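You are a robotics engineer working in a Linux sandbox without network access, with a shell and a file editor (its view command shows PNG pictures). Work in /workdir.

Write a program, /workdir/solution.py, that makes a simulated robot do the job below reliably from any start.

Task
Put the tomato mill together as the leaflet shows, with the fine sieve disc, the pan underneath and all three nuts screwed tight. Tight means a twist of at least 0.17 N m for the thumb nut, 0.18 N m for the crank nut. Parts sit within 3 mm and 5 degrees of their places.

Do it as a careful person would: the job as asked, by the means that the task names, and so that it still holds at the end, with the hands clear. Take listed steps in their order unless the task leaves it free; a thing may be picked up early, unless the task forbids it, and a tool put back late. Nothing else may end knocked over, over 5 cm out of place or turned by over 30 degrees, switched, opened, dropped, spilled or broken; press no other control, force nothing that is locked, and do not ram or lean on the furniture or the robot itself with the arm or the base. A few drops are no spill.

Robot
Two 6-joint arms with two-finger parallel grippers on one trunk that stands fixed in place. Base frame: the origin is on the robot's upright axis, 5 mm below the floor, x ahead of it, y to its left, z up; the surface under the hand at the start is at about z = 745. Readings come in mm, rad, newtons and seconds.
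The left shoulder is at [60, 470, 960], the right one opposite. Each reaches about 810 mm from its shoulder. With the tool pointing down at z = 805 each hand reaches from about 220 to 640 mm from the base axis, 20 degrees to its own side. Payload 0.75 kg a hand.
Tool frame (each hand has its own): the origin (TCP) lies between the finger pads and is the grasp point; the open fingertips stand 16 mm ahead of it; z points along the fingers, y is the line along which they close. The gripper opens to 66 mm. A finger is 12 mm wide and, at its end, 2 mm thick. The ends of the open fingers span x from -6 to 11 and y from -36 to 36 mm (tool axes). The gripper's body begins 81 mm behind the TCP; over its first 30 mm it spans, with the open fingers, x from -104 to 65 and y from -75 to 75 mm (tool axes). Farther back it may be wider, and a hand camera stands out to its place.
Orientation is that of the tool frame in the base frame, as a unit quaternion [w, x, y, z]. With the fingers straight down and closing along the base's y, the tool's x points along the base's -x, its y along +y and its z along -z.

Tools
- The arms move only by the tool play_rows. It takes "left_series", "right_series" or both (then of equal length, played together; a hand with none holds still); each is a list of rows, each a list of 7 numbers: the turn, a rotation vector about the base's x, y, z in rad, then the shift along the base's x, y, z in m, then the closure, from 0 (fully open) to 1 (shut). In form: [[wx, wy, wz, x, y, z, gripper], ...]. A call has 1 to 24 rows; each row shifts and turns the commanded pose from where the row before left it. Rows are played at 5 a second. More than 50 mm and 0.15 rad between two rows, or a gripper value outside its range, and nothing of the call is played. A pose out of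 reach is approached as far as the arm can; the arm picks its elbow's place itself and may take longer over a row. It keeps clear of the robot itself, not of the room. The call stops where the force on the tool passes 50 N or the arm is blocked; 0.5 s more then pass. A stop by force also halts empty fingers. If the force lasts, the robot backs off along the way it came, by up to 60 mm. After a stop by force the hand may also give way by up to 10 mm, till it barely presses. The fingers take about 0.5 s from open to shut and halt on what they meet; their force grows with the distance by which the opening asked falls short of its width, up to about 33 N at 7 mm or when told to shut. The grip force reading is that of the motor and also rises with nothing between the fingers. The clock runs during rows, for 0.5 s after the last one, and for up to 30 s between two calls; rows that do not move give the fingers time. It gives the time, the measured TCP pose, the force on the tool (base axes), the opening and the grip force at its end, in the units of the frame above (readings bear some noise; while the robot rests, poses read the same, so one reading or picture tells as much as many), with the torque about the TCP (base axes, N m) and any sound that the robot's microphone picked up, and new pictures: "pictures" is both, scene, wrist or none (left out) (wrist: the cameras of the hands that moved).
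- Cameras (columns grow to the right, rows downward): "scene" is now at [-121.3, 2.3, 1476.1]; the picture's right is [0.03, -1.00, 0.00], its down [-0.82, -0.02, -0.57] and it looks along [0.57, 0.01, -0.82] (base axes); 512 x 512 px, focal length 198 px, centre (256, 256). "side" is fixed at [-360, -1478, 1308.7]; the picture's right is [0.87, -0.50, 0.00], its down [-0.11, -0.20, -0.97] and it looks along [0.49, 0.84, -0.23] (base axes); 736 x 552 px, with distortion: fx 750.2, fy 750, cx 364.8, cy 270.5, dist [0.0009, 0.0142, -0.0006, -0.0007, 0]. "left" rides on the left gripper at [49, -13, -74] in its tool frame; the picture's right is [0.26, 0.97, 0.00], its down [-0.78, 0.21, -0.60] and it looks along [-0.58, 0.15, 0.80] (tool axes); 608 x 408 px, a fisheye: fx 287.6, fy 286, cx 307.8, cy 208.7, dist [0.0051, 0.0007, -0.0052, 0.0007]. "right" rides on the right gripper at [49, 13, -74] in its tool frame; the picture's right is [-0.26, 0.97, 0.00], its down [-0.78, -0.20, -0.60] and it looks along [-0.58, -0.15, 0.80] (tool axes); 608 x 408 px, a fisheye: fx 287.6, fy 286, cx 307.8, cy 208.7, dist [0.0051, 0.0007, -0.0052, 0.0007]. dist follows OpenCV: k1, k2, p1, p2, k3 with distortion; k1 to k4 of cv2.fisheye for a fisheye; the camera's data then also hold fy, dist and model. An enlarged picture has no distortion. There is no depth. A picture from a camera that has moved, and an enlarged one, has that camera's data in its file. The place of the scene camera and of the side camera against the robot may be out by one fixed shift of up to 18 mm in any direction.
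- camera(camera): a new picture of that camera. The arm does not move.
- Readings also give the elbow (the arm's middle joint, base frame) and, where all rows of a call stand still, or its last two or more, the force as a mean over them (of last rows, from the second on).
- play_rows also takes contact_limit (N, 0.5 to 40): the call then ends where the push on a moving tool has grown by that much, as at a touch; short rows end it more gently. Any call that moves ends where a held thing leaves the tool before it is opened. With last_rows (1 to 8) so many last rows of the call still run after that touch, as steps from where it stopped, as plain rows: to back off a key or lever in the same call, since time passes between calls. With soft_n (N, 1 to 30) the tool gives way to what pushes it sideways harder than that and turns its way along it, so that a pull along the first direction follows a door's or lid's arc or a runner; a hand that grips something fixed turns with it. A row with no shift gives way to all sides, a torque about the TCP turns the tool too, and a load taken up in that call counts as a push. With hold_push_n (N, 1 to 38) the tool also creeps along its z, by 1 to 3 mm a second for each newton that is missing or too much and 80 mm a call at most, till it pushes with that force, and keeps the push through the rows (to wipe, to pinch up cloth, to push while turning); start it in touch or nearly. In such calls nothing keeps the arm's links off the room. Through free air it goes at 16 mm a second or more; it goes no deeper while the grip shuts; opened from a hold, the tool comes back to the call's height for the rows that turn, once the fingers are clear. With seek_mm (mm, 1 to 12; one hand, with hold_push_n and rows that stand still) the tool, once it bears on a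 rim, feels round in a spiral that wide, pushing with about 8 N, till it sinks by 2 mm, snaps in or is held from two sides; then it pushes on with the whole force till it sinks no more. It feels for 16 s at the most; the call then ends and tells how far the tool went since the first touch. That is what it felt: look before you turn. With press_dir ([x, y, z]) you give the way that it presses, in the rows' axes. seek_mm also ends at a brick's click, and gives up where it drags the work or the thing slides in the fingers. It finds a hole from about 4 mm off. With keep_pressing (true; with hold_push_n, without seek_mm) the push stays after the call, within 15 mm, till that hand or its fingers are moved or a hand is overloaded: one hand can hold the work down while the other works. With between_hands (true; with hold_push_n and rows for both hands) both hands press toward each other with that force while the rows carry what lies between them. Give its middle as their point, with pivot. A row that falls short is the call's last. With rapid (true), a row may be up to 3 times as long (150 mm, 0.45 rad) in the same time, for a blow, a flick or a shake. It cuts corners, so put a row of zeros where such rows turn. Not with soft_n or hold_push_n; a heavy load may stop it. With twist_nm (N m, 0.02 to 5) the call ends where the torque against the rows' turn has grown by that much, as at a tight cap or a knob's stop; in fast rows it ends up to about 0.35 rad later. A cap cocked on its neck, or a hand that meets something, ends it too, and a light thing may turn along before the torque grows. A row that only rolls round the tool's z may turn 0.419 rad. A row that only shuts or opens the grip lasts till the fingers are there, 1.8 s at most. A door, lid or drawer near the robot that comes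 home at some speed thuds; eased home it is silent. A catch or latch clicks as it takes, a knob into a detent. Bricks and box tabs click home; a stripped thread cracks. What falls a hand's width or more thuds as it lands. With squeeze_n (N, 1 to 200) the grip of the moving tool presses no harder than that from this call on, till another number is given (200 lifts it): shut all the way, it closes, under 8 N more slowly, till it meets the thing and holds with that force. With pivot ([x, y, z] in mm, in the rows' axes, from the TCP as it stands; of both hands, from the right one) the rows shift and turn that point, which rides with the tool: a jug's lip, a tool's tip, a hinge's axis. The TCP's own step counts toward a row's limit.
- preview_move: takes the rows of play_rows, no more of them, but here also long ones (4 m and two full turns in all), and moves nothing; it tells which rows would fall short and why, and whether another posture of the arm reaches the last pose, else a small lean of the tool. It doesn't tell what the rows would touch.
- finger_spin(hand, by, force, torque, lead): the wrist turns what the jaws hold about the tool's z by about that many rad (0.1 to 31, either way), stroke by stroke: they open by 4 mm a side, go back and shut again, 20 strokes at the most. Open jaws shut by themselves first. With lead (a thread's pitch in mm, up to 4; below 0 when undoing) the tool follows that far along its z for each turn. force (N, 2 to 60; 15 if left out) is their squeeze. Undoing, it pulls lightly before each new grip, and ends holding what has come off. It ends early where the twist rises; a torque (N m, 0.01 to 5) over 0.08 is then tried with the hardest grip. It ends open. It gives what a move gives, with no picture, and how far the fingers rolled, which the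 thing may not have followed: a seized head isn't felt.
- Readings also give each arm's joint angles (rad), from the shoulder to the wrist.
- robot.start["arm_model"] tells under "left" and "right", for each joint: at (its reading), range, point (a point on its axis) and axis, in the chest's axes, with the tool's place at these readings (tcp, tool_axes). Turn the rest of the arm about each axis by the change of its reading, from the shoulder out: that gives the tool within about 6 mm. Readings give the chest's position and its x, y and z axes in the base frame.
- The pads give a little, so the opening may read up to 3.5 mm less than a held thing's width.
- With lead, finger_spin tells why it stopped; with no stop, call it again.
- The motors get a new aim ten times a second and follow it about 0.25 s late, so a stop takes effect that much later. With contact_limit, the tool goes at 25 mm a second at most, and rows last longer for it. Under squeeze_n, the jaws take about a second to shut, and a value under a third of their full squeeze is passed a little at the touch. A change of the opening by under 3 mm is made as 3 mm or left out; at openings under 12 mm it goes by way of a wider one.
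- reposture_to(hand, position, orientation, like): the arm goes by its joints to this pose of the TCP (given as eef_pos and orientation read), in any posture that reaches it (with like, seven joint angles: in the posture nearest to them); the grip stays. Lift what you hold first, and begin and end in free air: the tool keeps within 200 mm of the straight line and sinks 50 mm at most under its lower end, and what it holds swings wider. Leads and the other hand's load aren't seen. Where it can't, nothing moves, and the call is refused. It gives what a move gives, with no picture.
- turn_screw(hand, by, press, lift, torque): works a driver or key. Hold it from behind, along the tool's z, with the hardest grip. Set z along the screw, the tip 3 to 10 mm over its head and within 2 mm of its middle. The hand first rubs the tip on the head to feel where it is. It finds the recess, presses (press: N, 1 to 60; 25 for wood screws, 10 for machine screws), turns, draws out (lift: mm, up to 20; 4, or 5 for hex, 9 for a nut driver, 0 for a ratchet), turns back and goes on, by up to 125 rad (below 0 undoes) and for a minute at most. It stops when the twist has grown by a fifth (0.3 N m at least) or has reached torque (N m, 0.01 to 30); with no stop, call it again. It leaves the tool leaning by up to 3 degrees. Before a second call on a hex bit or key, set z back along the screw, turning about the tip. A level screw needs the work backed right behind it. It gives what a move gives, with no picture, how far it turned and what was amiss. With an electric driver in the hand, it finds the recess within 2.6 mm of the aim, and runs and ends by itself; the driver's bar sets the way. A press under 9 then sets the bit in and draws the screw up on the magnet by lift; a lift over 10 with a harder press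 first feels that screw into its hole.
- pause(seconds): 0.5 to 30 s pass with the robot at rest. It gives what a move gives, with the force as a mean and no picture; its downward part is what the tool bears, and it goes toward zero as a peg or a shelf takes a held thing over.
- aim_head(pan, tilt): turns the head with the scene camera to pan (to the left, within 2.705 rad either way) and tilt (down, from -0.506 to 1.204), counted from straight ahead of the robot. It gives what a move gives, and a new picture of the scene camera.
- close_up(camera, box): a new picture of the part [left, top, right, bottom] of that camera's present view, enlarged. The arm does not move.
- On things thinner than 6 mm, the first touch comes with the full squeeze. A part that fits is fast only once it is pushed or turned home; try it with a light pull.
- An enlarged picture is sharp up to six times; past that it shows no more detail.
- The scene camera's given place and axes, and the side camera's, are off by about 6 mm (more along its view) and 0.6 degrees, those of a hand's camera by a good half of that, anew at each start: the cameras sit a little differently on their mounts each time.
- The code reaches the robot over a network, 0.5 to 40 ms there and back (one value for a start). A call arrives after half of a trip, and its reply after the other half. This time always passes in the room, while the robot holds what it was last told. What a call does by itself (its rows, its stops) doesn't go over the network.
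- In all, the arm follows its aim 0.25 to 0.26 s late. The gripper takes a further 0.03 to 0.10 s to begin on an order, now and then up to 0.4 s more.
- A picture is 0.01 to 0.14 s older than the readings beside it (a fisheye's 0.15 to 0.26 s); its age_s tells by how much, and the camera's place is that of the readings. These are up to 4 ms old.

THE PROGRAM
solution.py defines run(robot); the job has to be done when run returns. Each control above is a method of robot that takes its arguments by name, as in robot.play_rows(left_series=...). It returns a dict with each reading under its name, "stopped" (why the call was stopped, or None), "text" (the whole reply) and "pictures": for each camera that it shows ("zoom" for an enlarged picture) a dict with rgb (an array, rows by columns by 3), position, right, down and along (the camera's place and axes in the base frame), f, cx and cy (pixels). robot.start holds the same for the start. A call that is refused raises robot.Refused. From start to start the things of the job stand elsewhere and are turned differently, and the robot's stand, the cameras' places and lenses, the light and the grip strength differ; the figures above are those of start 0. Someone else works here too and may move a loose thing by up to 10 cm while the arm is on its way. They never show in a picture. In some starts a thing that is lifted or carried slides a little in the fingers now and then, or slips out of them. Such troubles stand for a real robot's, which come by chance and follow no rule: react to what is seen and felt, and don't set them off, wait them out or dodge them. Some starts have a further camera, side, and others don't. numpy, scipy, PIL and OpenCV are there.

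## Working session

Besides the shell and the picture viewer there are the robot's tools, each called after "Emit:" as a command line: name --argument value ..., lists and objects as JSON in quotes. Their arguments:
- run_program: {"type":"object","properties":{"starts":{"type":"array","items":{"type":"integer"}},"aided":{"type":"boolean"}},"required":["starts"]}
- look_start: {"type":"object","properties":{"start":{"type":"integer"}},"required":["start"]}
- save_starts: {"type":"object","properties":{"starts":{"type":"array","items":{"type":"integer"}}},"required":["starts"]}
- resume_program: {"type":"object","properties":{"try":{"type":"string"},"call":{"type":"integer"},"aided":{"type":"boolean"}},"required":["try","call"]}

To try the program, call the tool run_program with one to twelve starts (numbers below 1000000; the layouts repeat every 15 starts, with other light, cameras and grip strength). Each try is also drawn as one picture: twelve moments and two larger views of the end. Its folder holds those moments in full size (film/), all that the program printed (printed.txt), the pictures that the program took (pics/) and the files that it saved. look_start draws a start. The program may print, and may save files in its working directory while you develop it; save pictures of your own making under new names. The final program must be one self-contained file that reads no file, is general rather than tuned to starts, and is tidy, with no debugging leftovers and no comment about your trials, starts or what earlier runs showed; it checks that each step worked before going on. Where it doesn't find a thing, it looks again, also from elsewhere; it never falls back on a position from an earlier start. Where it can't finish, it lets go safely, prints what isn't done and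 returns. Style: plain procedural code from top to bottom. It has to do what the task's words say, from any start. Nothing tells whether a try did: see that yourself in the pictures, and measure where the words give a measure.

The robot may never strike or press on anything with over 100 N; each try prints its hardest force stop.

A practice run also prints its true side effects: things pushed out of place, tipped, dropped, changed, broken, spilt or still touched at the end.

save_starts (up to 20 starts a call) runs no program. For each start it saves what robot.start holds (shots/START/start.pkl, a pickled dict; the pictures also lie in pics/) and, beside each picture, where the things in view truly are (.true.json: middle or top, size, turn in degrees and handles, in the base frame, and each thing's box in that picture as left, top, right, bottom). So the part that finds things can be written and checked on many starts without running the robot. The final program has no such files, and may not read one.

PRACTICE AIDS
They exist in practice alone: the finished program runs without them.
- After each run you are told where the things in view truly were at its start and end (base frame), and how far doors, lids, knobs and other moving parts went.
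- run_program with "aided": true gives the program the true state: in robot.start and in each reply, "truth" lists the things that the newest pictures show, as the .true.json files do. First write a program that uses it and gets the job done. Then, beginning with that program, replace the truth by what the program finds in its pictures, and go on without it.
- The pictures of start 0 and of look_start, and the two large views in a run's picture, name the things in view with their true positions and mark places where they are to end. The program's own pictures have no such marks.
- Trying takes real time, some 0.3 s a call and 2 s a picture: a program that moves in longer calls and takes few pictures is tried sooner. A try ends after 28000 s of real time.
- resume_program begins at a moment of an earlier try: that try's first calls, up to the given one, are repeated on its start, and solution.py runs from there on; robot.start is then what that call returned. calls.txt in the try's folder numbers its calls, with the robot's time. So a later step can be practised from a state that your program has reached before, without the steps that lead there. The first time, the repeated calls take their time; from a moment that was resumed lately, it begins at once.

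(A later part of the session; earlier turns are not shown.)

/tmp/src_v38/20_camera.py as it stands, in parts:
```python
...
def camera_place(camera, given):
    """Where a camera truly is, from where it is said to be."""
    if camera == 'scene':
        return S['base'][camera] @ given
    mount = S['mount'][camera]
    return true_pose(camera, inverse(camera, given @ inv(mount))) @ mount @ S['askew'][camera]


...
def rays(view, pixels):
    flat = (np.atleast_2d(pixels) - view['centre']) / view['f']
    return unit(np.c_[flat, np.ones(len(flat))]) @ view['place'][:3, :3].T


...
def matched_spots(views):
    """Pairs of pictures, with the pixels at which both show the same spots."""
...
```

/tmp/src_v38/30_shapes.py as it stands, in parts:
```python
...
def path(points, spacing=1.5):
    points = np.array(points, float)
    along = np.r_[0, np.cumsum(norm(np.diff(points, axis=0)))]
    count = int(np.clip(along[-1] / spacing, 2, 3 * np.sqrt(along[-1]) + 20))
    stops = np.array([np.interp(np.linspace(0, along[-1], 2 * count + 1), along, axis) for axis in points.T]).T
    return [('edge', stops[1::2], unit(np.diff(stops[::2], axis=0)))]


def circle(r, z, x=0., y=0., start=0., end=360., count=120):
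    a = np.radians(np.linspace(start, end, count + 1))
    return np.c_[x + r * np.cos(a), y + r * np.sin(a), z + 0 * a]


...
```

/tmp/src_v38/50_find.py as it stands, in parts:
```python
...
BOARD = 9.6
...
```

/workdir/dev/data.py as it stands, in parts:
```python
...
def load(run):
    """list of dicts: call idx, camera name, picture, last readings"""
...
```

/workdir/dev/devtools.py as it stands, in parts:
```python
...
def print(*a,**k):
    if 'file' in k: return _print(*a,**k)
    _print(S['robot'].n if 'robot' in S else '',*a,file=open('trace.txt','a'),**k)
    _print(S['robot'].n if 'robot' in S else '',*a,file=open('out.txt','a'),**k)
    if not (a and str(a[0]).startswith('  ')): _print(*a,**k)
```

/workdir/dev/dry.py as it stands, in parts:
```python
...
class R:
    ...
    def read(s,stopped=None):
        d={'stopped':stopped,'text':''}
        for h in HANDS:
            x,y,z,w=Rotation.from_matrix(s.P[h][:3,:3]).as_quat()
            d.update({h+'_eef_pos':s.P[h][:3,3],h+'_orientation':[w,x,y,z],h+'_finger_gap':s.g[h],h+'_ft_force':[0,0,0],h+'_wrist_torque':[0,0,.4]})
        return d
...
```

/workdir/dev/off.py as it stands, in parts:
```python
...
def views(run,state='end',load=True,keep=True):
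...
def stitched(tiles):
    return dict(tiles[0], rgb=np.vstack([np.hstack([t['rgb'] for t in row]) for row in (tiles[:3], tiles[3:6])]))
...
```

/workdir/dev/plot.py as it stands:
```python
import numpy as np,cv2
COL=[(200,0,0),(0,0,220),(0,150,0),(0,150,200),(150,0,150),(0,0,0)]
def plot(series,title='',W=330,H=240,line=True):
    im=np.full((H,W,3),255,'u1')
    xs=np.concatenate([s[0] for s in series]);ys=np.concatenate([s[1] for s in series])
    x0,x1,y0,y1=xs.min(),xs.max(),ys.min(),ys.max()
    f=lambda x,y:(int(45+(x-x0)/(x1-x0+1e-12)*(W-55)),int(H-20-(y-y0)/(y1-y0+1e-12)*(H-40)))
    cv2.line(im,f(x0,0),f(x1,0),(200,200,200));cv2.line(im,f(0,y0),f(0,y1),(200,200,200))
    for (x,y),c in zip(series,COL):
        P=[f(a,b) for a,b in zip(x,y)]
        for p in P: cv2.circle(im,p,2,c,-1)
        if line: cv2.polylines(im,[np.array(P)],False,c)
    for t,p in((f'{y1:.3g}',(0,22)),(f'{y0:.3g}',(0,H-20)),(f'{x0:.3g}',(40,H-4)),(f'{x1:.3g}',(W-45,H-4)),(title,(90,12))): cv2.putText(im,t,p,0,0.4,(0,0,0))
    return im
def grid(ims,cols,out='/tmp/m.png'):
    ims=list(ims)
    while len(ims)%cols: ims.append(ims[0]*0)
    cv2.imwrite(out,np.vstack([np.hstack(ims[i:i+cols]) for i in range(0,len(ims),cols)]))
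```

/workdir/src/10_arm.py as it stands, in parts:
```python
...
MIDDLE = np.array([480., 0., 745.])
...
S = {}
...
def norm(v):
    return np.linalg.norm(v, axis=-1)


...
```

```bash
cd /workdir && cat src/70_steps.py src/80_run.py; cat dev/build.sh; cat dev/full.py dev/fetch.py; cat dev/off.py; cat dev/log.py
```

```text
# ---------------------------------------------------------------- the steps

SAG = ry(-3.5)


def check_seat(cameras, name, seat, within=3.):
    """Looks whether the part that was let go sits in its place; if not, it counts as loose where it is.
    The crank sags until its nut is on."""
    T = seat() @ rz(yaw_of(inv(seat()) @ S['let go'][0][1]))
    expected = T @ SAG if name == 'crank' else T
    T = see(cameras, name, expected, LYING, 12 if name == 'pan' else 4, 4)
    miss = between(T, seat())
    print('  FITTED', name, ps(inv(S['mill']) @ T), miss[3:].round(1))  # DEV
    if norm(miss[3:]) > within or tilt_of(inv(expected) @ T) > 4 or (name == 'pan' and abs(miss[2]) > 0.05):
        S['loose'][name] = [T]
        raise Trouble('the %s does not sit in its place' % name)
    S['fitted'][name], S['let go'] = inv(S['mill']) @ T, []


def bring(hand, T):
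    """Carries the held part to a pose over the mill, and looks at both."""
    travel(hand, eased(hand, holding_at(hand, T)), 215 + (tool(hand) - tool(hand) @ S['held'][hand])[2, 3])
    play(hand, [], rest=1)
    if hand == 'right':
        see_mill_from_both_sides()
    see_held(hand)
    if hand == 'left':
        see_mill(hand, angle=0)


def fit_pan(hand='left'):
    """The pan would pivot in a grip on its handle. So it is carried by its wall, and then slid in by the handle."""
    def seat():
        return on_mill(9.6)

    def nose_up(x, angle=9.5):
        return S['mill'] @ shift(x - 48, 0, 0) @ ry(-angle) @ shift(48, 0, 0)

    T = find(hand, 'pan')
    x, y, _ = (inv(S['mill']) @ T)[:3, 3]
    if not (-170 < x < 30 and abs(y) < 25 and abs(yaw_of(inv(S['mill']) @ T)) < 15):
        pick_up(hand, 'pan', T, wall_grip(155, 51.3, 36, 7, 90), 2.5)
        T = S['mill'] @ shift(-145, 0, 0)
        travel(hand, holding_at(hand, raised(T, 14)), 130, 25)
        lower(hand, T)
        let_go(hand)
        move(hand, tool(hand) @ shift(0, 0, -50), speed=15)
    grip = grip_on('pan', 0, 45 if 'bar' in S['fitted'] else 15)
    approach(hand, T @ grip)
    S['let go'] = [('pan', T)]
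    see_mill(hand, 6, 2)
    grasp(hand, 'pan', T, grip, GRIPS['pan'][1])
    S['width'][hand] = np.inf
    if (inv(S['mill']) @ T)[0, 3] < -100:
        move(hand, holding_at(hand, nose_up(-135)), speed=4)
        settle(hand, holding_at(hand, nose_up(-135)), 2, 1.5, 2)
        view = look_at(hand, 'pan', nose_up(-135), 10)
        score, tipped = scan([view], SHAPES['pan'], [nose_up(-135, angle) for angle in range(15)], 5, 1)
        print('  tipped', view['id'], round(score, 2), ps(inv(S['mill']) @ tipped), gap(hand))  # DEV
        truth('catch pan')  # DEV
        if tilt_of(tipped) < 5.5:
            S['loose']['pan'] = [nose_up(-135, 0)]
            raise Trouble("the pan's nose did not come up")
        move(hand, holding_at(hand, nose_up(-75)), speed=8)
        move(hand, *[holding_at(hand, seat() @ shift(x, 0, 2)) for x in (-40, -8)], speed=6)
    S['loose']['pan'] = [seat()]
    move(hand, holding_at(hand, raised(seat(), 2)), speed=3)
    settle(hand, holding_at(hand, raised(seat(), 1)), height=2, point=S['held'][hand][:3, 3])
    let_go(hand, 60)
    move(hand, tool(hand) @ shift(40, 0, -50), speed=12, rest=1)
    truth('pan', 'frame')  # DEV
    see_mill(hand)
    check_seat([hand], 'pan', seat, 1.8)


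def fit_part(name, hand, seat, free):
    """Lowers a part onto its seat, from a height at which it is free of all that guides it."""
    def turned_seat(height=0):
        return raised(facing(hand, name, seat(), inv(S['held'][hand])), height)

    if hand == 'right':
        watch()
    take(hand, name, seat(), free)
    bring(hand, turned_seat(free + (18 if hand == 'right' else 65)))
    if name == 'crank':
        rotor = see(HANDS, 'rotor', S['mill'] @ S['fitted']['rotor'], [0.5, 0.5, 5, 1, 1, 0.3], 1, 20)
        S['fitted']['rotor'] = inv(S['mill']) @ rotor
    S['loose'][name] = [turned_seat()]
    insert(hand, turned_seat, free, 4)
    let_go(hand, 50)
    move(hand, raised(tool(hand), 45), speed=12, rest=1)
    if hand == 'left':
        park(hand)
        see_mill('scene')
        watch()
        hover(on_mill(120))
    else:
        see_mill_from_both_sides()
    check_seat(HANDS, name, seat, 4 if name in ('spring', 'crank') else 3)


def over(T, hand='right'):
    """The upright tool round a nut or hub, rolled as it is now."""
    return tool_pose(T[:3, 3] + 19 * UP, heading_of(tool(hand)))


def hover(T, hand='right'):
    jaws(hand, 50)
    pose = tool_pose(T[:3, 3] + 55 * UP, bearing(T[:3, 3] - SHOULDER[hand]))
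    travel(hand, eased(hand, pose), 0 if norm((pose - tool(hand))[:2, 3]) < 20 else OVER_ALL)
    play(hand, [], rest=1)
    see_mill_from_both_sides()


def turn_crank(hand='right'):
    """Turns the crank by its hub till the knob is almost at the front, where the left hand can take it."""
    watch()
    for _ in range(4):
        hover(on_part('crank', 0))
        views = [look(camera, on_part('crank', 15)[:3, 3], 70) for camera in HANDS]
        poses = [T @ SAG for T in turned(on_part('crank', 0), range(0, 360, 2))]
        T = best_fit(views, 'crank', [scan(views, SHAPES['crank'], poses, 2, 1)[1], poses[0]], LYING, 0.45)[1]
        S['fitted']['crank'] = inv(S['mill']) @ T
        angle = wrap(yaw_of(S['fitted']['crank']) + 14)
        if abs(angle) < 6:
            return
        move(hand, over(raised(T, 38)), speed=10)
        roll(hand, -np.radians(angle) / 2)
        jaws(hand, 36)
        move(hand, over(raised(T, 3)), speed=8)
        settle(hand, over(raised(T, 3)))
        jaws(hand, 0, 20)
        S['fitted']['crank'] = S['fitted']['crank'] @ rz(-angle)
        roll(hand, joints(hand)[5] + np.radians(angle), 0.15, twist_nm=0.25)
        let_go(hand)
    raise Trouble('the crank does not turn to the front')


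def hold_back(name, hand='left'):
    """Keeps the work from turning along with a nut: holds the crank's knob, or presses on the mill's rim."""
    grip = S['mill'] @ tool_pose(np.array([-63, 0, 177 if name == 'crank nut' else 168]) * S['scale'], 0, 78, 180)
    move(hand, raised(grip @ shift(0, 0, -120), 35), straight=False)
    move(hand, grip @ shift(0, 0, -50), grip, speed=12)
    settle(hand, grip, 1.5, 2, 2)
    if name != 'crank nut':
        move(hand, raised(grip, -35), speed=4, touching=True)
        print('  pressed', ps(inv(S['mill']) @ tool(hand)), S['now']['left_ft_force'])  # DEV
    elif abs(jaws(hand, 0, 15) - 20 * S['scale']) > 4:
        raise Trouble("the fingers did not get round the crank's knob")


def start_nut(name, tip, hand='right'):
    """Sets a nut on the tip of its thread and gives its pose there."""
    take(hand, name, tip())
    grip = inv(S['held'][hand])
    bring(hand, raised(facing(hand, name, tip(), grip), 35))
    top = facing(hand, name, see(HANDS, 'tip', tip(), [0.01, 0.01, 0.01, 2, 2, 1], 2), grip)
    insert(hand, lambda: raised(top, -4.8), 14, 2.8)
    T = tool(hand) @ S['held'][hand]
    let_go(hand, 42)
    return shift(T[:3, 3])


def nut_on(name, tip):
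    """The pose of the nut on a thread, or None if the thread is bare."""
    hover(tip())
    views = [look_at(camera, name, raised(tip(), -8), 15) for camera in HANDS]
    T = scan(views, SHAPES[name], [raised(tip(), -depth) for depth in range(3, 14)], 3, 0.75, in_the_way(name))[1]
    found, T = fit(views, SHAPES[name], T, [0.1, 0.1, 0.1, 3, 3, 1], in_the_way(name))
    print('  nut on', round(found, 2), ps(inv(S['mill']) @ T))  # DEV
    return T if found > 0.55 else None


def grip_nut(name, T, hand='right'):
    """Rolls the open hand back round a nut and grips it lightly. Sightings from opposite sides give its middle."""
    let_go(hand, 42)
    middles = []
    for angle in (np.pi - 2.75, -2.75):
        roll(hand, angle)
        views = [look_at(camera, name, T, 12) for camera in (hand, 'left')]
        T = best_fit(views, name, [scanned(views[:1], name, T, 10), T], [0.1, 0.1, 0.1, 3, 3, 1], 0.5)[1]
        middles.append(T[:3, 3])
    T = shift(np.mean(middles, 0))
    settle(hand, over(T), 0.5, 1.5, point=(0, 0, 10), tries=5)
    jaws(hand, 0, 14)
    return T


def tighten(hand='right'):
    """Twists with the hardest grip, till the wrist reads ample torque or the fingers have slid round the nut.
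    Gives the torque that was kept up."""
    jaws(hand, 0)
    start, torques = joints(hand)[5], [0, 0]
    while joints(hand)[5] < start + 0.5 and min(torques[-2:]) < 0.3 and torques[-1] < 0.37 and len(torques) < 45:
        play(hand, [joints(hand) + S['lag'][hand] + [0, 0, 0, 0, 0, 0.012 if torques[-1] > 0.15 else 0.02]])
        torques.append(S['now'][hand + '_wrist_torque'][2])
    print('  TIGHTEN', torques[2:], round(joints(hand)[5] - start, 3), gap(hand))  # DEV
    print('TIGHT', sorted(torques)[-3:], round(joints(hand)[5] - start, 2))  # DEV
    return max(sorted(torques)[-2], torques[-1] - 0.07)


def fit_nut(name, tip, seat, hand='right'):
    """Starts a nut on its thread, screws it down stroke by stroke and tightens it."""
    watch()
    T = nut_on(name, tip) if S['attempt'] and hand not in S['held'] else None
    if T is None:
        T = start_nut(name, tip)
    move(hand, over(T), speed=8)
    save_state('set%d' % S['done'])  # DEV
    hold_back(name)
    resisted, left, wanted = False, np.inf, 0.28
    for _ in range(20):
        T = grip_nut(name, T)
        before, left = left, (T - seat())[2, 3]
        resisted = resisted or left > before - 0.3
        print('  left', round(left, 1), gap(hand), gap('left'))  # DEV
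        if resisted and left < 1.5:
            torque = tighten()
            if torque >= wanted:
                break
            if torque > 0.17:
                wanted = max(wanted - 0.03, 0.22)
                continue
        firm = resisted and left >= 1.5
        if resisted:
            jaws(hand, 0, 200 if firm else 14)
        nudge(hand, -inv(jacobian(hand, (0, 0, 0)))[:, 5] * [0, 1, 1, 0, 0, 0])
        resisted = not roll(hand, 2.8, 0.3 if left > 2.2 else 0.12, twist_nm=0.16 if firm else 0.08)
        T = raised(T, 0 if resisted else -0.9)
    else:
        raise Trouble('the %s does not come tight' % name)
    let_go(hand, 50)
    move(hand, eased(hand, raised(tool(hand), 40)), speed=12)
    let_go('left', 66)
    move('left', raised(tool('left'), 10), raised(tool('left') @ shift(0, 0, -90), 10), speed=15, rest=1)
    see_mill_from_both_sides()
    S['let go'] = [(name, seat())]
    check_seat(HANDS, name, seat)


def crank_seat():
    """On the rotor's square, in the quarter turn that suits the right arm."""
    seat = on_part('rotor', 79)
    return seat @ rz(90 * round(wrap(45 - yaw_of(seat)) / 90))


STEPS = (
    ('pan', fit_pan),
    ('fine sieve disc', lambda: fit_part('disc', 'left', lambda: on_mill(75.3), 14)),
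    ('rotor', lambda: fit_part('rotor', 'right', lambda: on_part('disc', 3.6), 26)),
    ('spring', lambda: fit_part('spring', 'right', lambda: on_part('rotor', 75, -41), 78)),
    ('cross bar', lambda: fit_part('bar', 'right', lambda: on_mill(145.7), 42)),
    ('first thumb nut', lambda: fit_nut('thumb nut', lambda: on_mill(164.4, -STUD), lambda: on_mill(153.2, -STUD))),
    ('second thumb nut', lambda: fit_nut('thumb nut', lambda: on_mill(164.4, STUD), lambda: on_mill(153.2, STUD))),
    ('crank', lambda: fit_part('crank', 'right', crank_seat, 31)),
    ('knob to the front', turn_crank),
    ('crank nut', lambda: fit_nut('crank nut', lambda: on_part('crank', 6, 15.5), lambda: on_part('crank', 6, 5.5))),
)


def persist(step):
    """Tries a step several times, drawing back and looking afresh after each failure."""
    for S['attempt'] in range(10):
        try:
            if S['attempt']:
                if S['attempt'] % 2 == 0 or any(map(has_slid, HANDS)):
                    clear_away()
                park('right')
                park('left')
                find_mill()
            fetch_mill()
            return step()
        except Trouble as trouble:
            print('Trying again, as %s.' % trouble)
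            save_state('trouble%d_%d' % (S['done'], S['attempt']))  # DEV
            if S['attempt'] >= globals().get('PATIENCE', 9): break  # DEV
    raise Trouble('a step failed again and again')


def run(robot):
    S.update(scale=1.02, missed=0, stops=0, done=0, loose={}, tried={}, fitted={}, held={}, holding={}, width={})
    S.update({'taken from': {}, 'let go': []})
    try:
        if 'BLOB' in globals(): load_state(robot)  # DEV
        else:  # DEV
            take_stock(calibrate(robot))
        for _, step in STEPS[S['done']:globals().get('LAST')]:
            save_state(str(S['done']))  # DEV
            persist(step)
            S['done'] += 1
    except Trouble as trouble:
        print('Giving up, as %s. Not done: %s.' % (trouble, ', '.join(name for name, _ in STEPS[S['done']:])))
    for _ in range(3):
        try:
            return clear_away()
        except Trouble as trouble:
            print('While clearing away, %s.' % trouble)
#!/bin/sh
# usage: dev/build.sh mainfile  (mainfile defines main(robot))
cd /workdir
(cat src/[1-8]*.py; echo "np.set_printoptions(precision=3,suppress=True,linewidth=200)"; cat dev/devtools.py "$@" dev/log.py) > solution.py
python3 -m py_compile solution.py
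main=run
PATIENCE=5
main=run
PATIENCE=5
STEPS=(("fetch",lambda:None),)
import glob,pickle,sys,json
sys.path.insert(0,'/workdir/dev')
for _f in sorted(glob.glob('/workdir/src/[1-8]*.py')): exec(compile(open(_f).read(),_f,'exec'))
from plot import plot,grid
np.set_printoptions(precision=2,suppress=True,linewidth=170)
def rundir(run): return run if '/' in run else glob.glob('/workdir/runs/%03d_start%s'%(int(run.split('_')[0]),run.split('_')[1]))[0]
def views(run,state='end',load=True,keep=True):
    run=rundir(run)
    S.update(pickle.load(open(run+'/state_%s.pkl'%state,'rb')))
    V=pickle.load(open(run+'/views.pkl','rb'))
    files=sorted(glob.glob(run+'/pics/*_zoom.png'),key=lambda f:int(f.split('/')[-1].split('_')[0]))
    own=sorted(glob.glob(run+'/v_*.jpg'))
    if own: files=own
    for v,f in zip(V,files):
        v['file']=f
        if not keep or v['call']<52: v['place']=camera_place(v['camera'],v['given'])
        if load: v['rgb']=cv2.imread(f)[...,::-1].copy()
    if len(files)!=len(V): print('files',len(files),'views',len(V))
    return V
def ps(T):
    return '[%.1f %.1f %.1f yaw %.1f tilt %.1f (%.1f %.1f)]'%(*T[:3,3],yaw_of(T),tilt_of(T),*np.degrees(T[:2,2]))
def tile(v,im=None,size=400,text=''):
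    im=(v['rgb'] if im is None else im)[...,::-1]
    if v['camera']!='scene': im=im[::-1,::-1]
    im=cv2.resize(np.ascontiguousarray(im),(size,size),interpolation=cv2.INTER_AREA if size<im.shape[0] else cv2.INTER_CUBIC)
    cv2.putText(im,'%s %s %s %s'%(v.get('id',''),v['camera'][0],v.get('tag',''),text),(3,14),0,0.45,(255,255,0),1)
    return im
def draw(v,items,size=500,text='',others=()):
    k=size/len(v['rgb']);im=cv2.resize(v['rgb'],(size,size),interpolation=cv2.INTER_AREA if k<1 else cv2.INTER_CUBIC)
    for n,(shape,T) in enumerate(items):
        if isinstance(shape,str): shape=SHAPES[shape]
        P,D=outline(v,shape,T,others)
        for p in (project(v,apply(sized(T),P))+0.5)*k-0.5:
            if abs(p).max()<5000: cv2.circle(im,tuple(np.round(p*16).astype(int)),12,[(0,255,0),(0,255,255),(255,0,255)][n%3],-1,cv2.LINE_AA,4)
    return tile(v,im,size,text)
NAMES={'mill frame':'frame','catch pan':'pan','fine sieve disc':'disc','paddle rotor':'rotor','coil spring':'spring','cross bar':'bar','crank':'crank','thumb nut':'thumb nut','crank nut':'crank nut'}
def true_T(t,s=1):
    n=NAMES[t['name']]
    return shift(*t['centre'][:2],t['foot_top_z'][0])@rz(t['yaw']+90)@shift({'pan':37.5,'crank':29}.get(n,0)*s,0,0)
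def truths(start):
    seen={}
    for f in glob.glob(f'/workdir/shots/{start%15}/pics/*.true.json'):
        for t in json.load(open(f))['things']: seen[(t['name'],tuple(t['centre']))]=t
    return list(seen.values())
def stitched(tiles):
    return dict(tiles[0], rgb=np.vstack([np.hstack([t['rgb'] for t in row]) for row in (tiles[:3], tiles[3:6])]))
def log(run): return pickle.load(open(rundir(run)+'/log.pkl','rb'))
import pickle as _pk, time as _tm
class _Log:
    def __init__(s, robot):
        s._r=robot; s.start=robot.start; s.Refused=robot.Refused; s.log=[('start',{},s._strip(robot.start))]; s.n=0
    def _strip(s,r):
        d={k:v for k,v in r.items() if k!='pictures'}
        d['pictures']={c:{k:v for k,v in p.items() if k!='rgb'} for c,p in (r.get('pictures') or {}).items()}
        return d
    def __getattr__(s,name):
        f=getattr(s._r,name)
        def g(**kw):
            s.n+=1
            try:
                r=f(**kw)
            except s.Refused as e:
                s.log.append((name,kw,{'refused':str(e)})); raise
            s.log.append((name,kw,s._strip(r)))
            return r
        return g
    def save(s):
        _pk.dump(s.log,open('log.pkl','wb'))
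def run(robot):
    R=_Log(robot)
    t=_tm.time()
    try:
        main(R)
    finally:
        R.save(); save_views(); save_state("end"); print('real',round(_tm.time()-t),'cpu',round(_tm.process_time()))
```

```bash
cd /workdir && grep -h calib runs/03[789]_start*/out.txt runs/040_start*/out.txt | cut -c1-80; cat dev/devtools.py; ls runs/040_start6 | head -20; python3 - <<'E'
exec(open('dev/off.py').read())
V=views('40_6')
print(len(V),[(v['id'],v['camera']) for v in V[:28]])
E
```

```text
52   calib 162 [-0.102 -0.06 ] 738.1233722302832
51   calib 124 [-0.407  0.158] 737.8807718339004
51   calib 130 [-0.265 -0.116] 738.6622361633862
52   calib 153 [0.034 0.069] 733.9148227092384
51   calib 137 [-0.078  0.075] 738.1148050443711
51   calib 145 [-0.045  0.182] 740.4257787877904
51   calib 120 [-0.464  0.044] 731.4640481771632
52   calib 127 [-0.048 -0.233] 744.5255260334093
51   calib 113 [-0.397 -0.072] 746.5019162839503
51   calib 139 [-0.447 -0.049] 733.8792959914749
51   calib 131 [-0.345 -0.035] 744.0829782972405
51   calib 116 [-0.335 -0.087] 745.1780640579155
52   calib 164 [0.051 0.02 ] 738.4226603482092
51   calib 125 [-0.246  0.505] 737.7097506620435
51   calib 152 [-0.004  0.217] 740.6085342600354
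51   calib 119 [-0.647  0.123] 739.6796435903794
51   calib 112 [-0.321 -0.148] 746.7846534844203
51   calib 112 [0.272 0.006] 746.5643072534658
51   calib 146 [-0.276  0.1  ] 737.4380254941391
52   calib 161 [ 0.281 -0.272] 726.8344810550059
51   calib 130 [-0.437 -0.367] 736.9012767109132
51   calib 120 [0.125 0.172] 742.7155822227637
51   calib 111 [-0.617 -0.073] 746.5706925437428
51   calib 115 [-0.291  0.047] 745.512805459918
51   calib 149 [-0.469  0.098] 736.9057321079441
51   calib 150 [-0.371  0.177] 739.4984079169734
51   calib 113 [0.214 0.496] 739.7397670024225
51   calib 115 [-0.207  0.02 ] 747.2109875741603
51   calib 113 [-0.141  0.623] 744.4091521835163
51   calib 136 [-0.346 -0.001] 739.5210690726178
51   calib 144 [-0.457 -0.587] 723.6099405526168
import pickle as _pk
_VIEWS=[]
_snap=snap
def snap(camera,box):
    v=_snap(camera,box)
    v['id']=len(_VIEWS)
    _VIEWS.append({k:(a.copy() if hasattr(a,'copy') else a) for k,a in v.items() if k!='rgb'}|{'call':S['robot'].n,'tag':S.get('tag',''),'fits':[]})
    cv2.imwrite('v_%03d.jpg'%v['id'],v['rgb'][...,::-1],[cv2.IMWRITE_JPEG_QUALITY,97,cv2.IMWRITE_JPEG_SAMPLING_FACTOR,cv2.IMWRITE_JPEG_SAMPLING_FACTOR_444])
    return v
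_fit=fit
def fit(views,shape,T,*a,**k):
    f,N=_fit(views,shape,T,*a,**k)
    name=([n for n in SHAPES if SHAPES[n] is shape]+['?'])[0]
    for v in views:
        if v['rgb'].shape[1]<1000: _VIEWS[v['id']]['fits'].append((name,T,N,f))
    return f,N
def save_state(name):
    _pk.dump({k:v for k,v in S.items() if k not in('robot','lens','now')}|{'now':{k:v for k,v in S['now'].items() if k!='pictures'},'lens':{c:{a:(b if a!='rgb' else b.shape) for a,b in p.items()} for c,p in S['lens'].items()},'call':S['robot'].n},open('state_%s.pkl'%name,'wb'))
def save_views():
    _pk.dump(_VIEWS,open('views.pkl','wb'))
def load_state(robot,blob=None):
    import base64
    S.update(_pk.loads(base64.b64decode(blob or BLOB)));S['robot']=robot;robot.n=S['call']
    for p in S['lens'].values(): p['rgb']=np.zeros(p['rgb'],'u1')
    if 'left_eef_pos' in robot.start: S['now']=robot.start
def ps(T):
    return '[%.1f %.1f %.1f yaw %.1f tilt %.1f %.1f]'%(*T[:3,3],yaw_of(T),*np.degrees(T[:2,2]))
def truth(*names):
    for t in S['robot'].camera(camera='scene').get('truth',[]):
        if any(n in t['name'] for n in names): print('   TRUE',t['name'],t['centre'],t.get('yaw',0)+90,t.get('tilt'),t['foot_top_z'])
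def trace(*a):
    print(S['robot'].n,*a,file=open('trace.txt','a'))
_print=print
def print(*a,**k):
    if 'file' in k: return _print(*a,**k)
    _print(S['robot'].n if 'robot' in S else '',*a,file=open('trace.txt','a'),**k)
    _print(S['robot'].n if 'robot' in S else '',*a,file=open('out.txt','a'),**k)
    if not (a and str(a[0]).startswith('  ')): _print(*a,**k)
calls.txt
film
film.png
log.pkl
out.txt
pics
printed.txt
solution.py
state_end.pkl
trace.txt
v_000.jpg
v_001.jpg
v_002.jpg
v_003.jpg
v_004.jpg
v_005.jpg
v_006.jpg
v_007.jpg
v_008.jpg
v_009.jpg
36 [(0, 'left'), (1, 'left'), (2, 'left'), (3, 'left'), (4, 'left'), (5, 'left'), (6, 'left'), (7, 'left'), (8, 'left'), (9, 'left'), (10, 'right'), (11, 'right'), (12, 'right'), (13, 'right'), (14, 'right'), (15, 'right'), (16, 'right'), (17, 'right'), (18, 'right'), (19, 'right'), (20, 'scene'), (21, 'scene'), (22, 'scene'), (23, 'scene'), (24, 'scene'), (25, 'scene'), (26, 'scene'), (27, 'scene')]
```

```bash
cd /workdir && grep calib runs/0*_start6/out.txt runs/0*_start21/out.txt runs/039*/out.txt | cut -c1-100; cat > dev/plane.py <<'E'
exec(open('/workdir/dev/off.py').read())
import pickle,os
def spots_of(run):
    V=views(run)
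    pairs=matched_spots(V[:26])
    spots=[];who=[]
    for a, b, at_a, at_b in pairs:
        ray_a, ray_b = rays(a, at_a), rays(b, at_b)
        across = np.cross(ray_a, ray_b)
        reach = (np.cross(b['place'][:3, 3] - a['place'][:3, 3], ray_b) * across).sum(1) / (norm(across) ** 2 + 1e-12)
        P=(a['place'][:3, 3] + reach[:, None] * ray_a)[norm(across) > 0.25]
        spots += list(P); who+=[a['camera'][0]+b['camera'][0]]*len(P)
    return np.array(spots),np.array(who),V
if __name__=='__main__':
    P,who,V=spots_of(sys.argv[1])
    k=(norm(P[:,:2]-MIDDLE[:2])<600)&(abs(P[:,2]-745)<50)
    for w in set(who):
        print(w,np.histogram(P[k&(who==w),2],np.arange(700,770,2))[0])
    im=np.zeros((900,1300,3),'u1')
    for p in P[k]:
        c=cv2.applyColorMap(np.uint8([[np.clip((p[2]-715)*7,0,255)]]),cv2.COLORMAP_JET)[0,0]
        cv2.circle(im,(int(650-p[1]),int(1000-p[0])),2,c.tolist(),-1)
    cv2.imwrite('/tmp/m.png',np.vstack([im,cv2.resize(stitched(V[20:26])['rgb'][...,::-1],(1300,866))]))
E
python3 dev/plane.py 40_6
```

```text
runs/028_start6/out.txt:51   calib 142 [-0.116  0.115] 737.4420178282127
runs/031_start6/out.txt:51   calib 150 [-0.066 -0.181] 736.6012440707138
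runs/032_start6/out.txt:51   calib 144 [-0.139  0.111] 738.0073191457685
runs/038_start6/out.txt:51   calib 146 [-0.276  0.1  ] 737.4380254941391
runs/039_start6/out.txt:51   calib 149 [-0.469  0.098] 736.9057321079441
runs/040_start6/out.txt:51   calib 144 [-0.457 -0.587] 723.6099405526168
runs/037_start21/out.txt:51   calib 124 [-0.407  0.158] 737.8807718339004
runs/039_start20/out.txt:52   calib 161 [ 0.281 -0.272] 726.8344810550059
runs/039_start22/out.txt:51   calib 130 [-0.437 -0.367] 736.9012767109132
runs/039_start26/out.txt:51   calib 120 [0.125 0.172] 742.7155822227637
runs/039_start28/out.txt:51   calib 111 [-0.617 -0.073] 746.5706925437428
runs/039_start31/out.txt:51   calib 115 [-0.291  0.047] 745.512805459918
runs/039_start6/out.txt:51   calib 149 [-0.469  0.098] 736.9057321079441
rl [ 0  0  0  1  0  0  0  0  0  1  0  6  3  1  6  5 15 33 19 16 17 13 10 10  4 11  2  4  2 11  1  1  1  0]
ll [ 0  0  0  0  0  0  2  2  0  0  1  1  1  0  4  4  9 13 18 26 26 29 20  9 16 38 25 12  9 18  1  2  4  3]
sl [ 1  0  0  0  0  0  0  2  0  1  1  0  0  4  2  3  2  5 13 11  5 12  3  3  3  6  7  2  2  2  2  3  0  0]
rr [ 0  0  1  2  0  0  1  1  2  2  3  5  6 10 20 25 70 48 43 28 37 69 66 43 15 11 14 15 12 14 12  4  3  3]
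sr [ 1  0  0  0  1  1  1  1  0  3  0  1  2  0  3  6 19 24 17 15 12 15 22  6  8  3  5  3  3  4  0  0  1  3]
```

View /tmp/m.png

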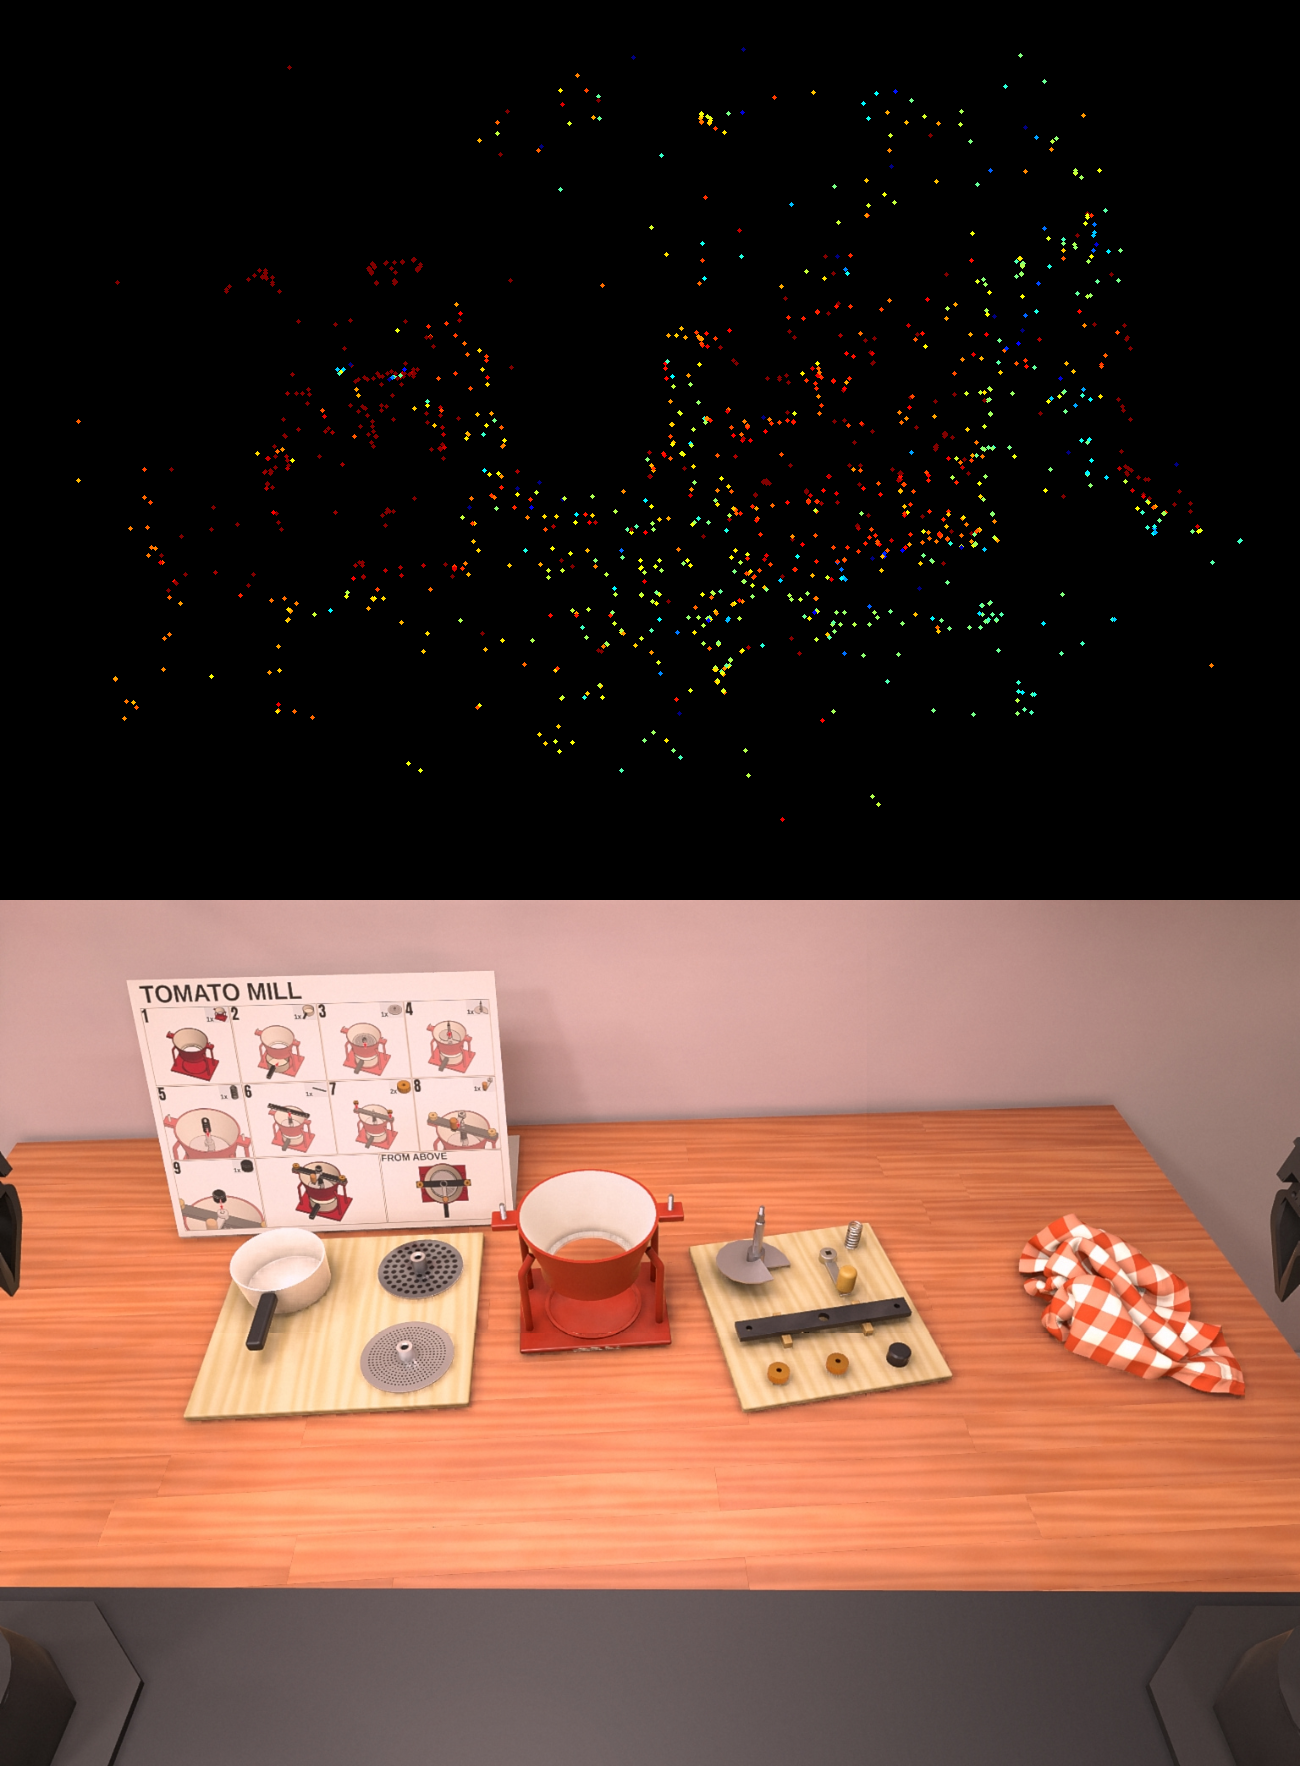

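```bash
cd /workdir; cat > dev/plane1.py <<'E'
exec(open('/workdir/dev/off.py').read())
import os
cv2.setNumThreads(1)
os.makedirs('/tmp/pairs',exist_ok=True)
for r in sys.argv[1:]:
    name=r.rstrip('/').split('/')[-1]
    if os.path.exists('/tmp/pairs/%s.pkl'%name): continue
    try:
        st='0' if os.path.exists(r+'/state_0.pkl') else 'end'
        S.update(pickle.load(open(r+'/state_%s.pkl'%st,'rb')))
        V=pickle.load(open(r+'/views.pkl','rb'))[:26]
        for v in V:
            v['place']=camera_place(v['camera'],v['given']); v['rgb']=cv2.imread(r+'/v_%03d.jpg'%v['id'])[...,::-1].copy()
        pairs=matched_spots(V)
        for v in V: del v['rgb']
        pickle.dump((pairs,S['table'],S.get('scale')),open('/tmp/pairs/%s.pkl'%name,'wb'))
    except Exception as e: print(r,e)
E
(OMP_NUM_THREADS=1 python3 dev/plane1.py runs/037_start* runs/038_start* runs/028_start* &  OMP_NUM_THREADS=1 python3 dev/plane1.py runs/039_start* runs/040_start* runs/031_start*; wait); ls /tmp/pairs | wc -l
```

```text
Still running in the background as job /tmp/bash_jobs.1000/d59c4e17a582 (pid 10914).
```

```bash
ls /tmp/pairs | wc -l; uptime; ps aux --sort=-%cpu | head -5 | cut -c1-200
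```

```text
45
 12:52:11 up 10:21,  0 users,  load average: 2.05, 2.02, 1.94
USER       PID %CPU %MEM    VSZ   RSS TTY      STAT START   TIME COMMAND
root      6418  0.7  0.0      0     0 ?        I    07:31   2:18 [kdamond.0]
root         1  0.6  0.3  67832 14724 ?        S<Ll 02:30   4:07 /process_api --firecracker-init --addr 0.0.0.0:2024 --max-ws-buffer-size 32768 --block-local-connections --log-vsock-port 5002 --contro
```

```bash
cd /workdir && cat > dev/plane2.py <<'E'
exec(open('/workdir/dev/off.py').read())
def plane2(pairs):
    spots = []
    for a, b, at_a, at_b in pairs:
        ray_a, ray_b = rays(a, at_a), rays(b, at_b)
        across = np.cross(ray_a, ray_b)
        reach = (np.cross(b['place'][:3, 3] - a['place'][:3, 3], ray_b) * across).sum(1) / (norm(across) ** 2 + 1e-12)
        spots += list((a['place'][:3, 3] + reach[:, None] * ray_a)[norm(across) > 0.25])
    spots = np.array(spots)
    spots = spots[(norm(spots[:, :2] - MIDDLE[:2]) < 600) & (abs(spots[:, 2] - MIDDLE[2]) < 40)]
    terms = np.c_[spots[:, :2] - MIDDLE[:2], np.ones(len(spots))]
    _, cell, crowd = np.unique(spots[:, :2] // 30, axis=0, return_inverse=True, return_counts=True)
    weights = 1 / (crowd[cell.ravel()] + 2)
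    slopes = np.linspace(-0.016, 0.016, 17)
    planes = np.array([(a, b, z) for a in slopes for b in slopes for z in np.arange(-30, 30) + MIDDLE[2]])
    scores = np.array([weights @ (np.exp(-0.15 * above ** 2) + 0.8 * np.exp(-0.15 * (above - BOARD) ** 2))
              for above in (spots[:, 2] - terms @ plane for plane in planes)])
    plane = planes[np.argmax(scores)]
    up=scores[planes[:,2]>plane[2]+6].max()/scores.max(); down=scores[planes[:,2]<plane[2]-6].max()/scores.max()
    for _ in range(5):
        heights = spots[:, 2] - BOARD * (spots[:, 2] - terms @ plane > BOARD / 2)
        near = np.sqrt(weights) * np.exp(-0.1 * (heights - terms @ plane) ** 2)
        plane = np.linalg.lstsq(terms * near[:, None], heights * near, rcond=None)[0]
    above=spots[:, 2] - terms @ plane
    return plane,up,down,weights@np.exp(-0.15*above**2),weights@np.exp(-0.15*(above-BOARD)**2)
for f in sorted(glob.glob('/tmp/pairs/*.pkl'),key=lambda f:int(f.split('start')[1][:-4])%15):
    pairs,table,scale=pickle.load(open(f,'rb'))
    p,up,down,T,B=plane2(pairs)
    print(f[11:-4].ljust(12),'slope %.2f %.2f'%tuple(np.degrees(p[:2])),'z %.1f dz %.1f'%(p[2],p[2]-table),'up %.2f down %.2f T %.0f B %.0f'%(up,down,T,B))
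E
python3 dev/plane2.py
```

```text
031_start0   slope 0.25 0.02 z 745.1 dz -0.0 up 0.61 down 0.62 T 44 B 31
037_start30  slope 0.18 0.04 z 744.6 dz 0.3 up 0.65 down 0.65 T 38 B 33
037_start31  slope 0.25 0.02 z 746.0 dz 0.1 up 0.61 down 0.64 T 35 B 24
040_start31  slope 0.09 -0.67 z 746.1 dz 0.0 up 0.65 down 0.62 T 35 B 30
031_start1   slope 0.55 -0.16 z 745.9 dz -0.4 up 0.60 down 0.57 T 44 B 40
038_start31  slope -0.31 -0.03 z 746.0 dz -0.0 up 0.64 down 0.58 T 34 B 31
039_start31  slope 0.35 -0.04 z 745.9 dz -0.4 up 0.64 down 0.66 T 38 B 32
031_start2   slope 0.10 -0.02 z 734.6 dz -0.2 up 0.67 down 0.64 T 28 B 29
031_start3   slope 0.01 0.02 z 734.7 dz -0.6 up 0.63 down 0.71 T 49 B 27
040_start4   slope 0.09 -0.08 z 739.3 dz 0.5 up 0.65 down 0.63 T 58 B 44
031_start4   slope 0.10 -0.06 z 739.3 dz 0.1 up 0.59 down 0.63 T 62 B 44
039_start20  slope -0.27 0.24 z 738.0 dz 2.2 up 0.73 down 0.57 T 29 B 36
037_start20  slope 0.17 0.02 z 738.0 dz -0.8 up 0.64 down 0.55 T 39 B 36
038_start20  slope 0.09 -0.03 z 738.0 dz -0.4 up 0.71 down 0.57 T 35 B 37
038_start6   slope 0.03 0.01 z 737.3 dz -0.2 up 0.56 down 0.65 T 65 B 38
040_start6   slope 0.29 0.68 z 737.3 dz 13.7 up 0.61 down 0.64 T 60 B 38
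039_start6   slope 0.31 0.01 z 737.6 dz -0.0 up 0.58 down 0.70 T 63 B 38
037_start21  slope 0.83 -0.02 z 738.9 dz 0.1 up 0.81 down 0.66 T 20 B 22
031_start6   slope 0.00 0.25 z 737.8 dz -0.0 up 0.61 down 0.71 T 58 B 35
031_start7   slope -0.20 0.03 z 737.6 dz -0.6 up 0.60 down 0.66 T 42 B 30
037_start22  slope 0.23 0.01 z 739.2 dz 0.2 up 0.58 down 0.67 T 49 B 32
039_start22  slope 0.36 0.20 z 738.7 dz -0.1 up 0.59 down 0.71 T 53 B 32
038_start22  slope 0.09 -0.50 z 739.0 dz -0.3 up 0.58 down 0.67 T 48 B 31
037_start23  slope 0.00 -0.01 z 733.6 dz -0.2 up 0.63 down 0.67 T 51 B 38
037_start24  slope 0.07 0.06 z 738.2 dz 0.0 up 0.67 down 0.63 T 31 B 33
038_start25  slope -0.10 -0.04 z 740.2 dz -0.5 up 0.64 down 0.64 T 53 B 42
028_start10  slope 0.00 -0.03 z 739.3 dz 0.0 up 0.62 down 0.62 T 63 B 37
040_start25  slope 0.33 0.04 z 740.0 dz -0.2 up 0.62 down 0.64 T 54 B 38
037_start25  slope -0.10 0.03 z 740.3 dz -0.3 up 0.65 down 0.64 T 50 B 39
031_start11  slope 0.09 -0.07 z 742.6 dz 0.3 up 0.71 down 0.66 T 40 B 39
028_start11  slope 0.02 0.04 z 742.2 dz 0.1 up 0.69 down 0.63 T 44 B 41
037_start26  slope 0.68 0.16 z 742.1 dz 0.5 up 0.73 down 0.63 T 31 B 40
038_start26  slope 0.94 0.01 z 742.2 dz 0.5 up 0.67 down 0.65 T 33 B 32
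040_start26  slope -0.12 -0.36 z 742.6 dz 0.3 up 0.69 down 0.60 T 35 B 33
039_start26  slope 0.03 -0.07 z 742.7 dz 0.2 up 0.65 down 0.59 T 36 B 36
037_start27  slope 0.30 0.35 z 746.3 dz -0.8 up 0.62 down 0.62 T 44 B 39
028_start12  slope 0.01 0.00 z 746.4 dz -0.3 up 0.58 down 0.59 T 68 B 47
031_start12  slope 0.10 0.03 z 746.3 dz -0.5 up 0.58 down 0.64 T 66 B 43
028_start13  slope 0.03 0.03 z 747.6 dz -1.1 up 0.70 down 0.68 T 37 B 34
040_start28  slope 0.12 -0.10 z 746.8 dz 0.4 up 0.61 down 0.58 T 40 B 36
038_start28  slope 0.43 0.00 z 747.1 dz 0.2 up 0.71 down 0.65 T 34 B 35
031_start13  slope 0.02 -0.04 z 747.6 dz -0.8 up 0.71 down 0.71 T 33 B 33
037_start28  slope 0.37 -0.02 z 746.6 dz 0.2 up 0.70 down 0.72 T 32 B 31
039_start28  slope 0.64 -0.08 z 747.2 dz 0.5 up 0.66 down 0.64 T 33 B 32
037_start29  slope 0.26 0.03 z 734.1 dz -0.2 up 0.62 down 0.65 T 49 B 28
```

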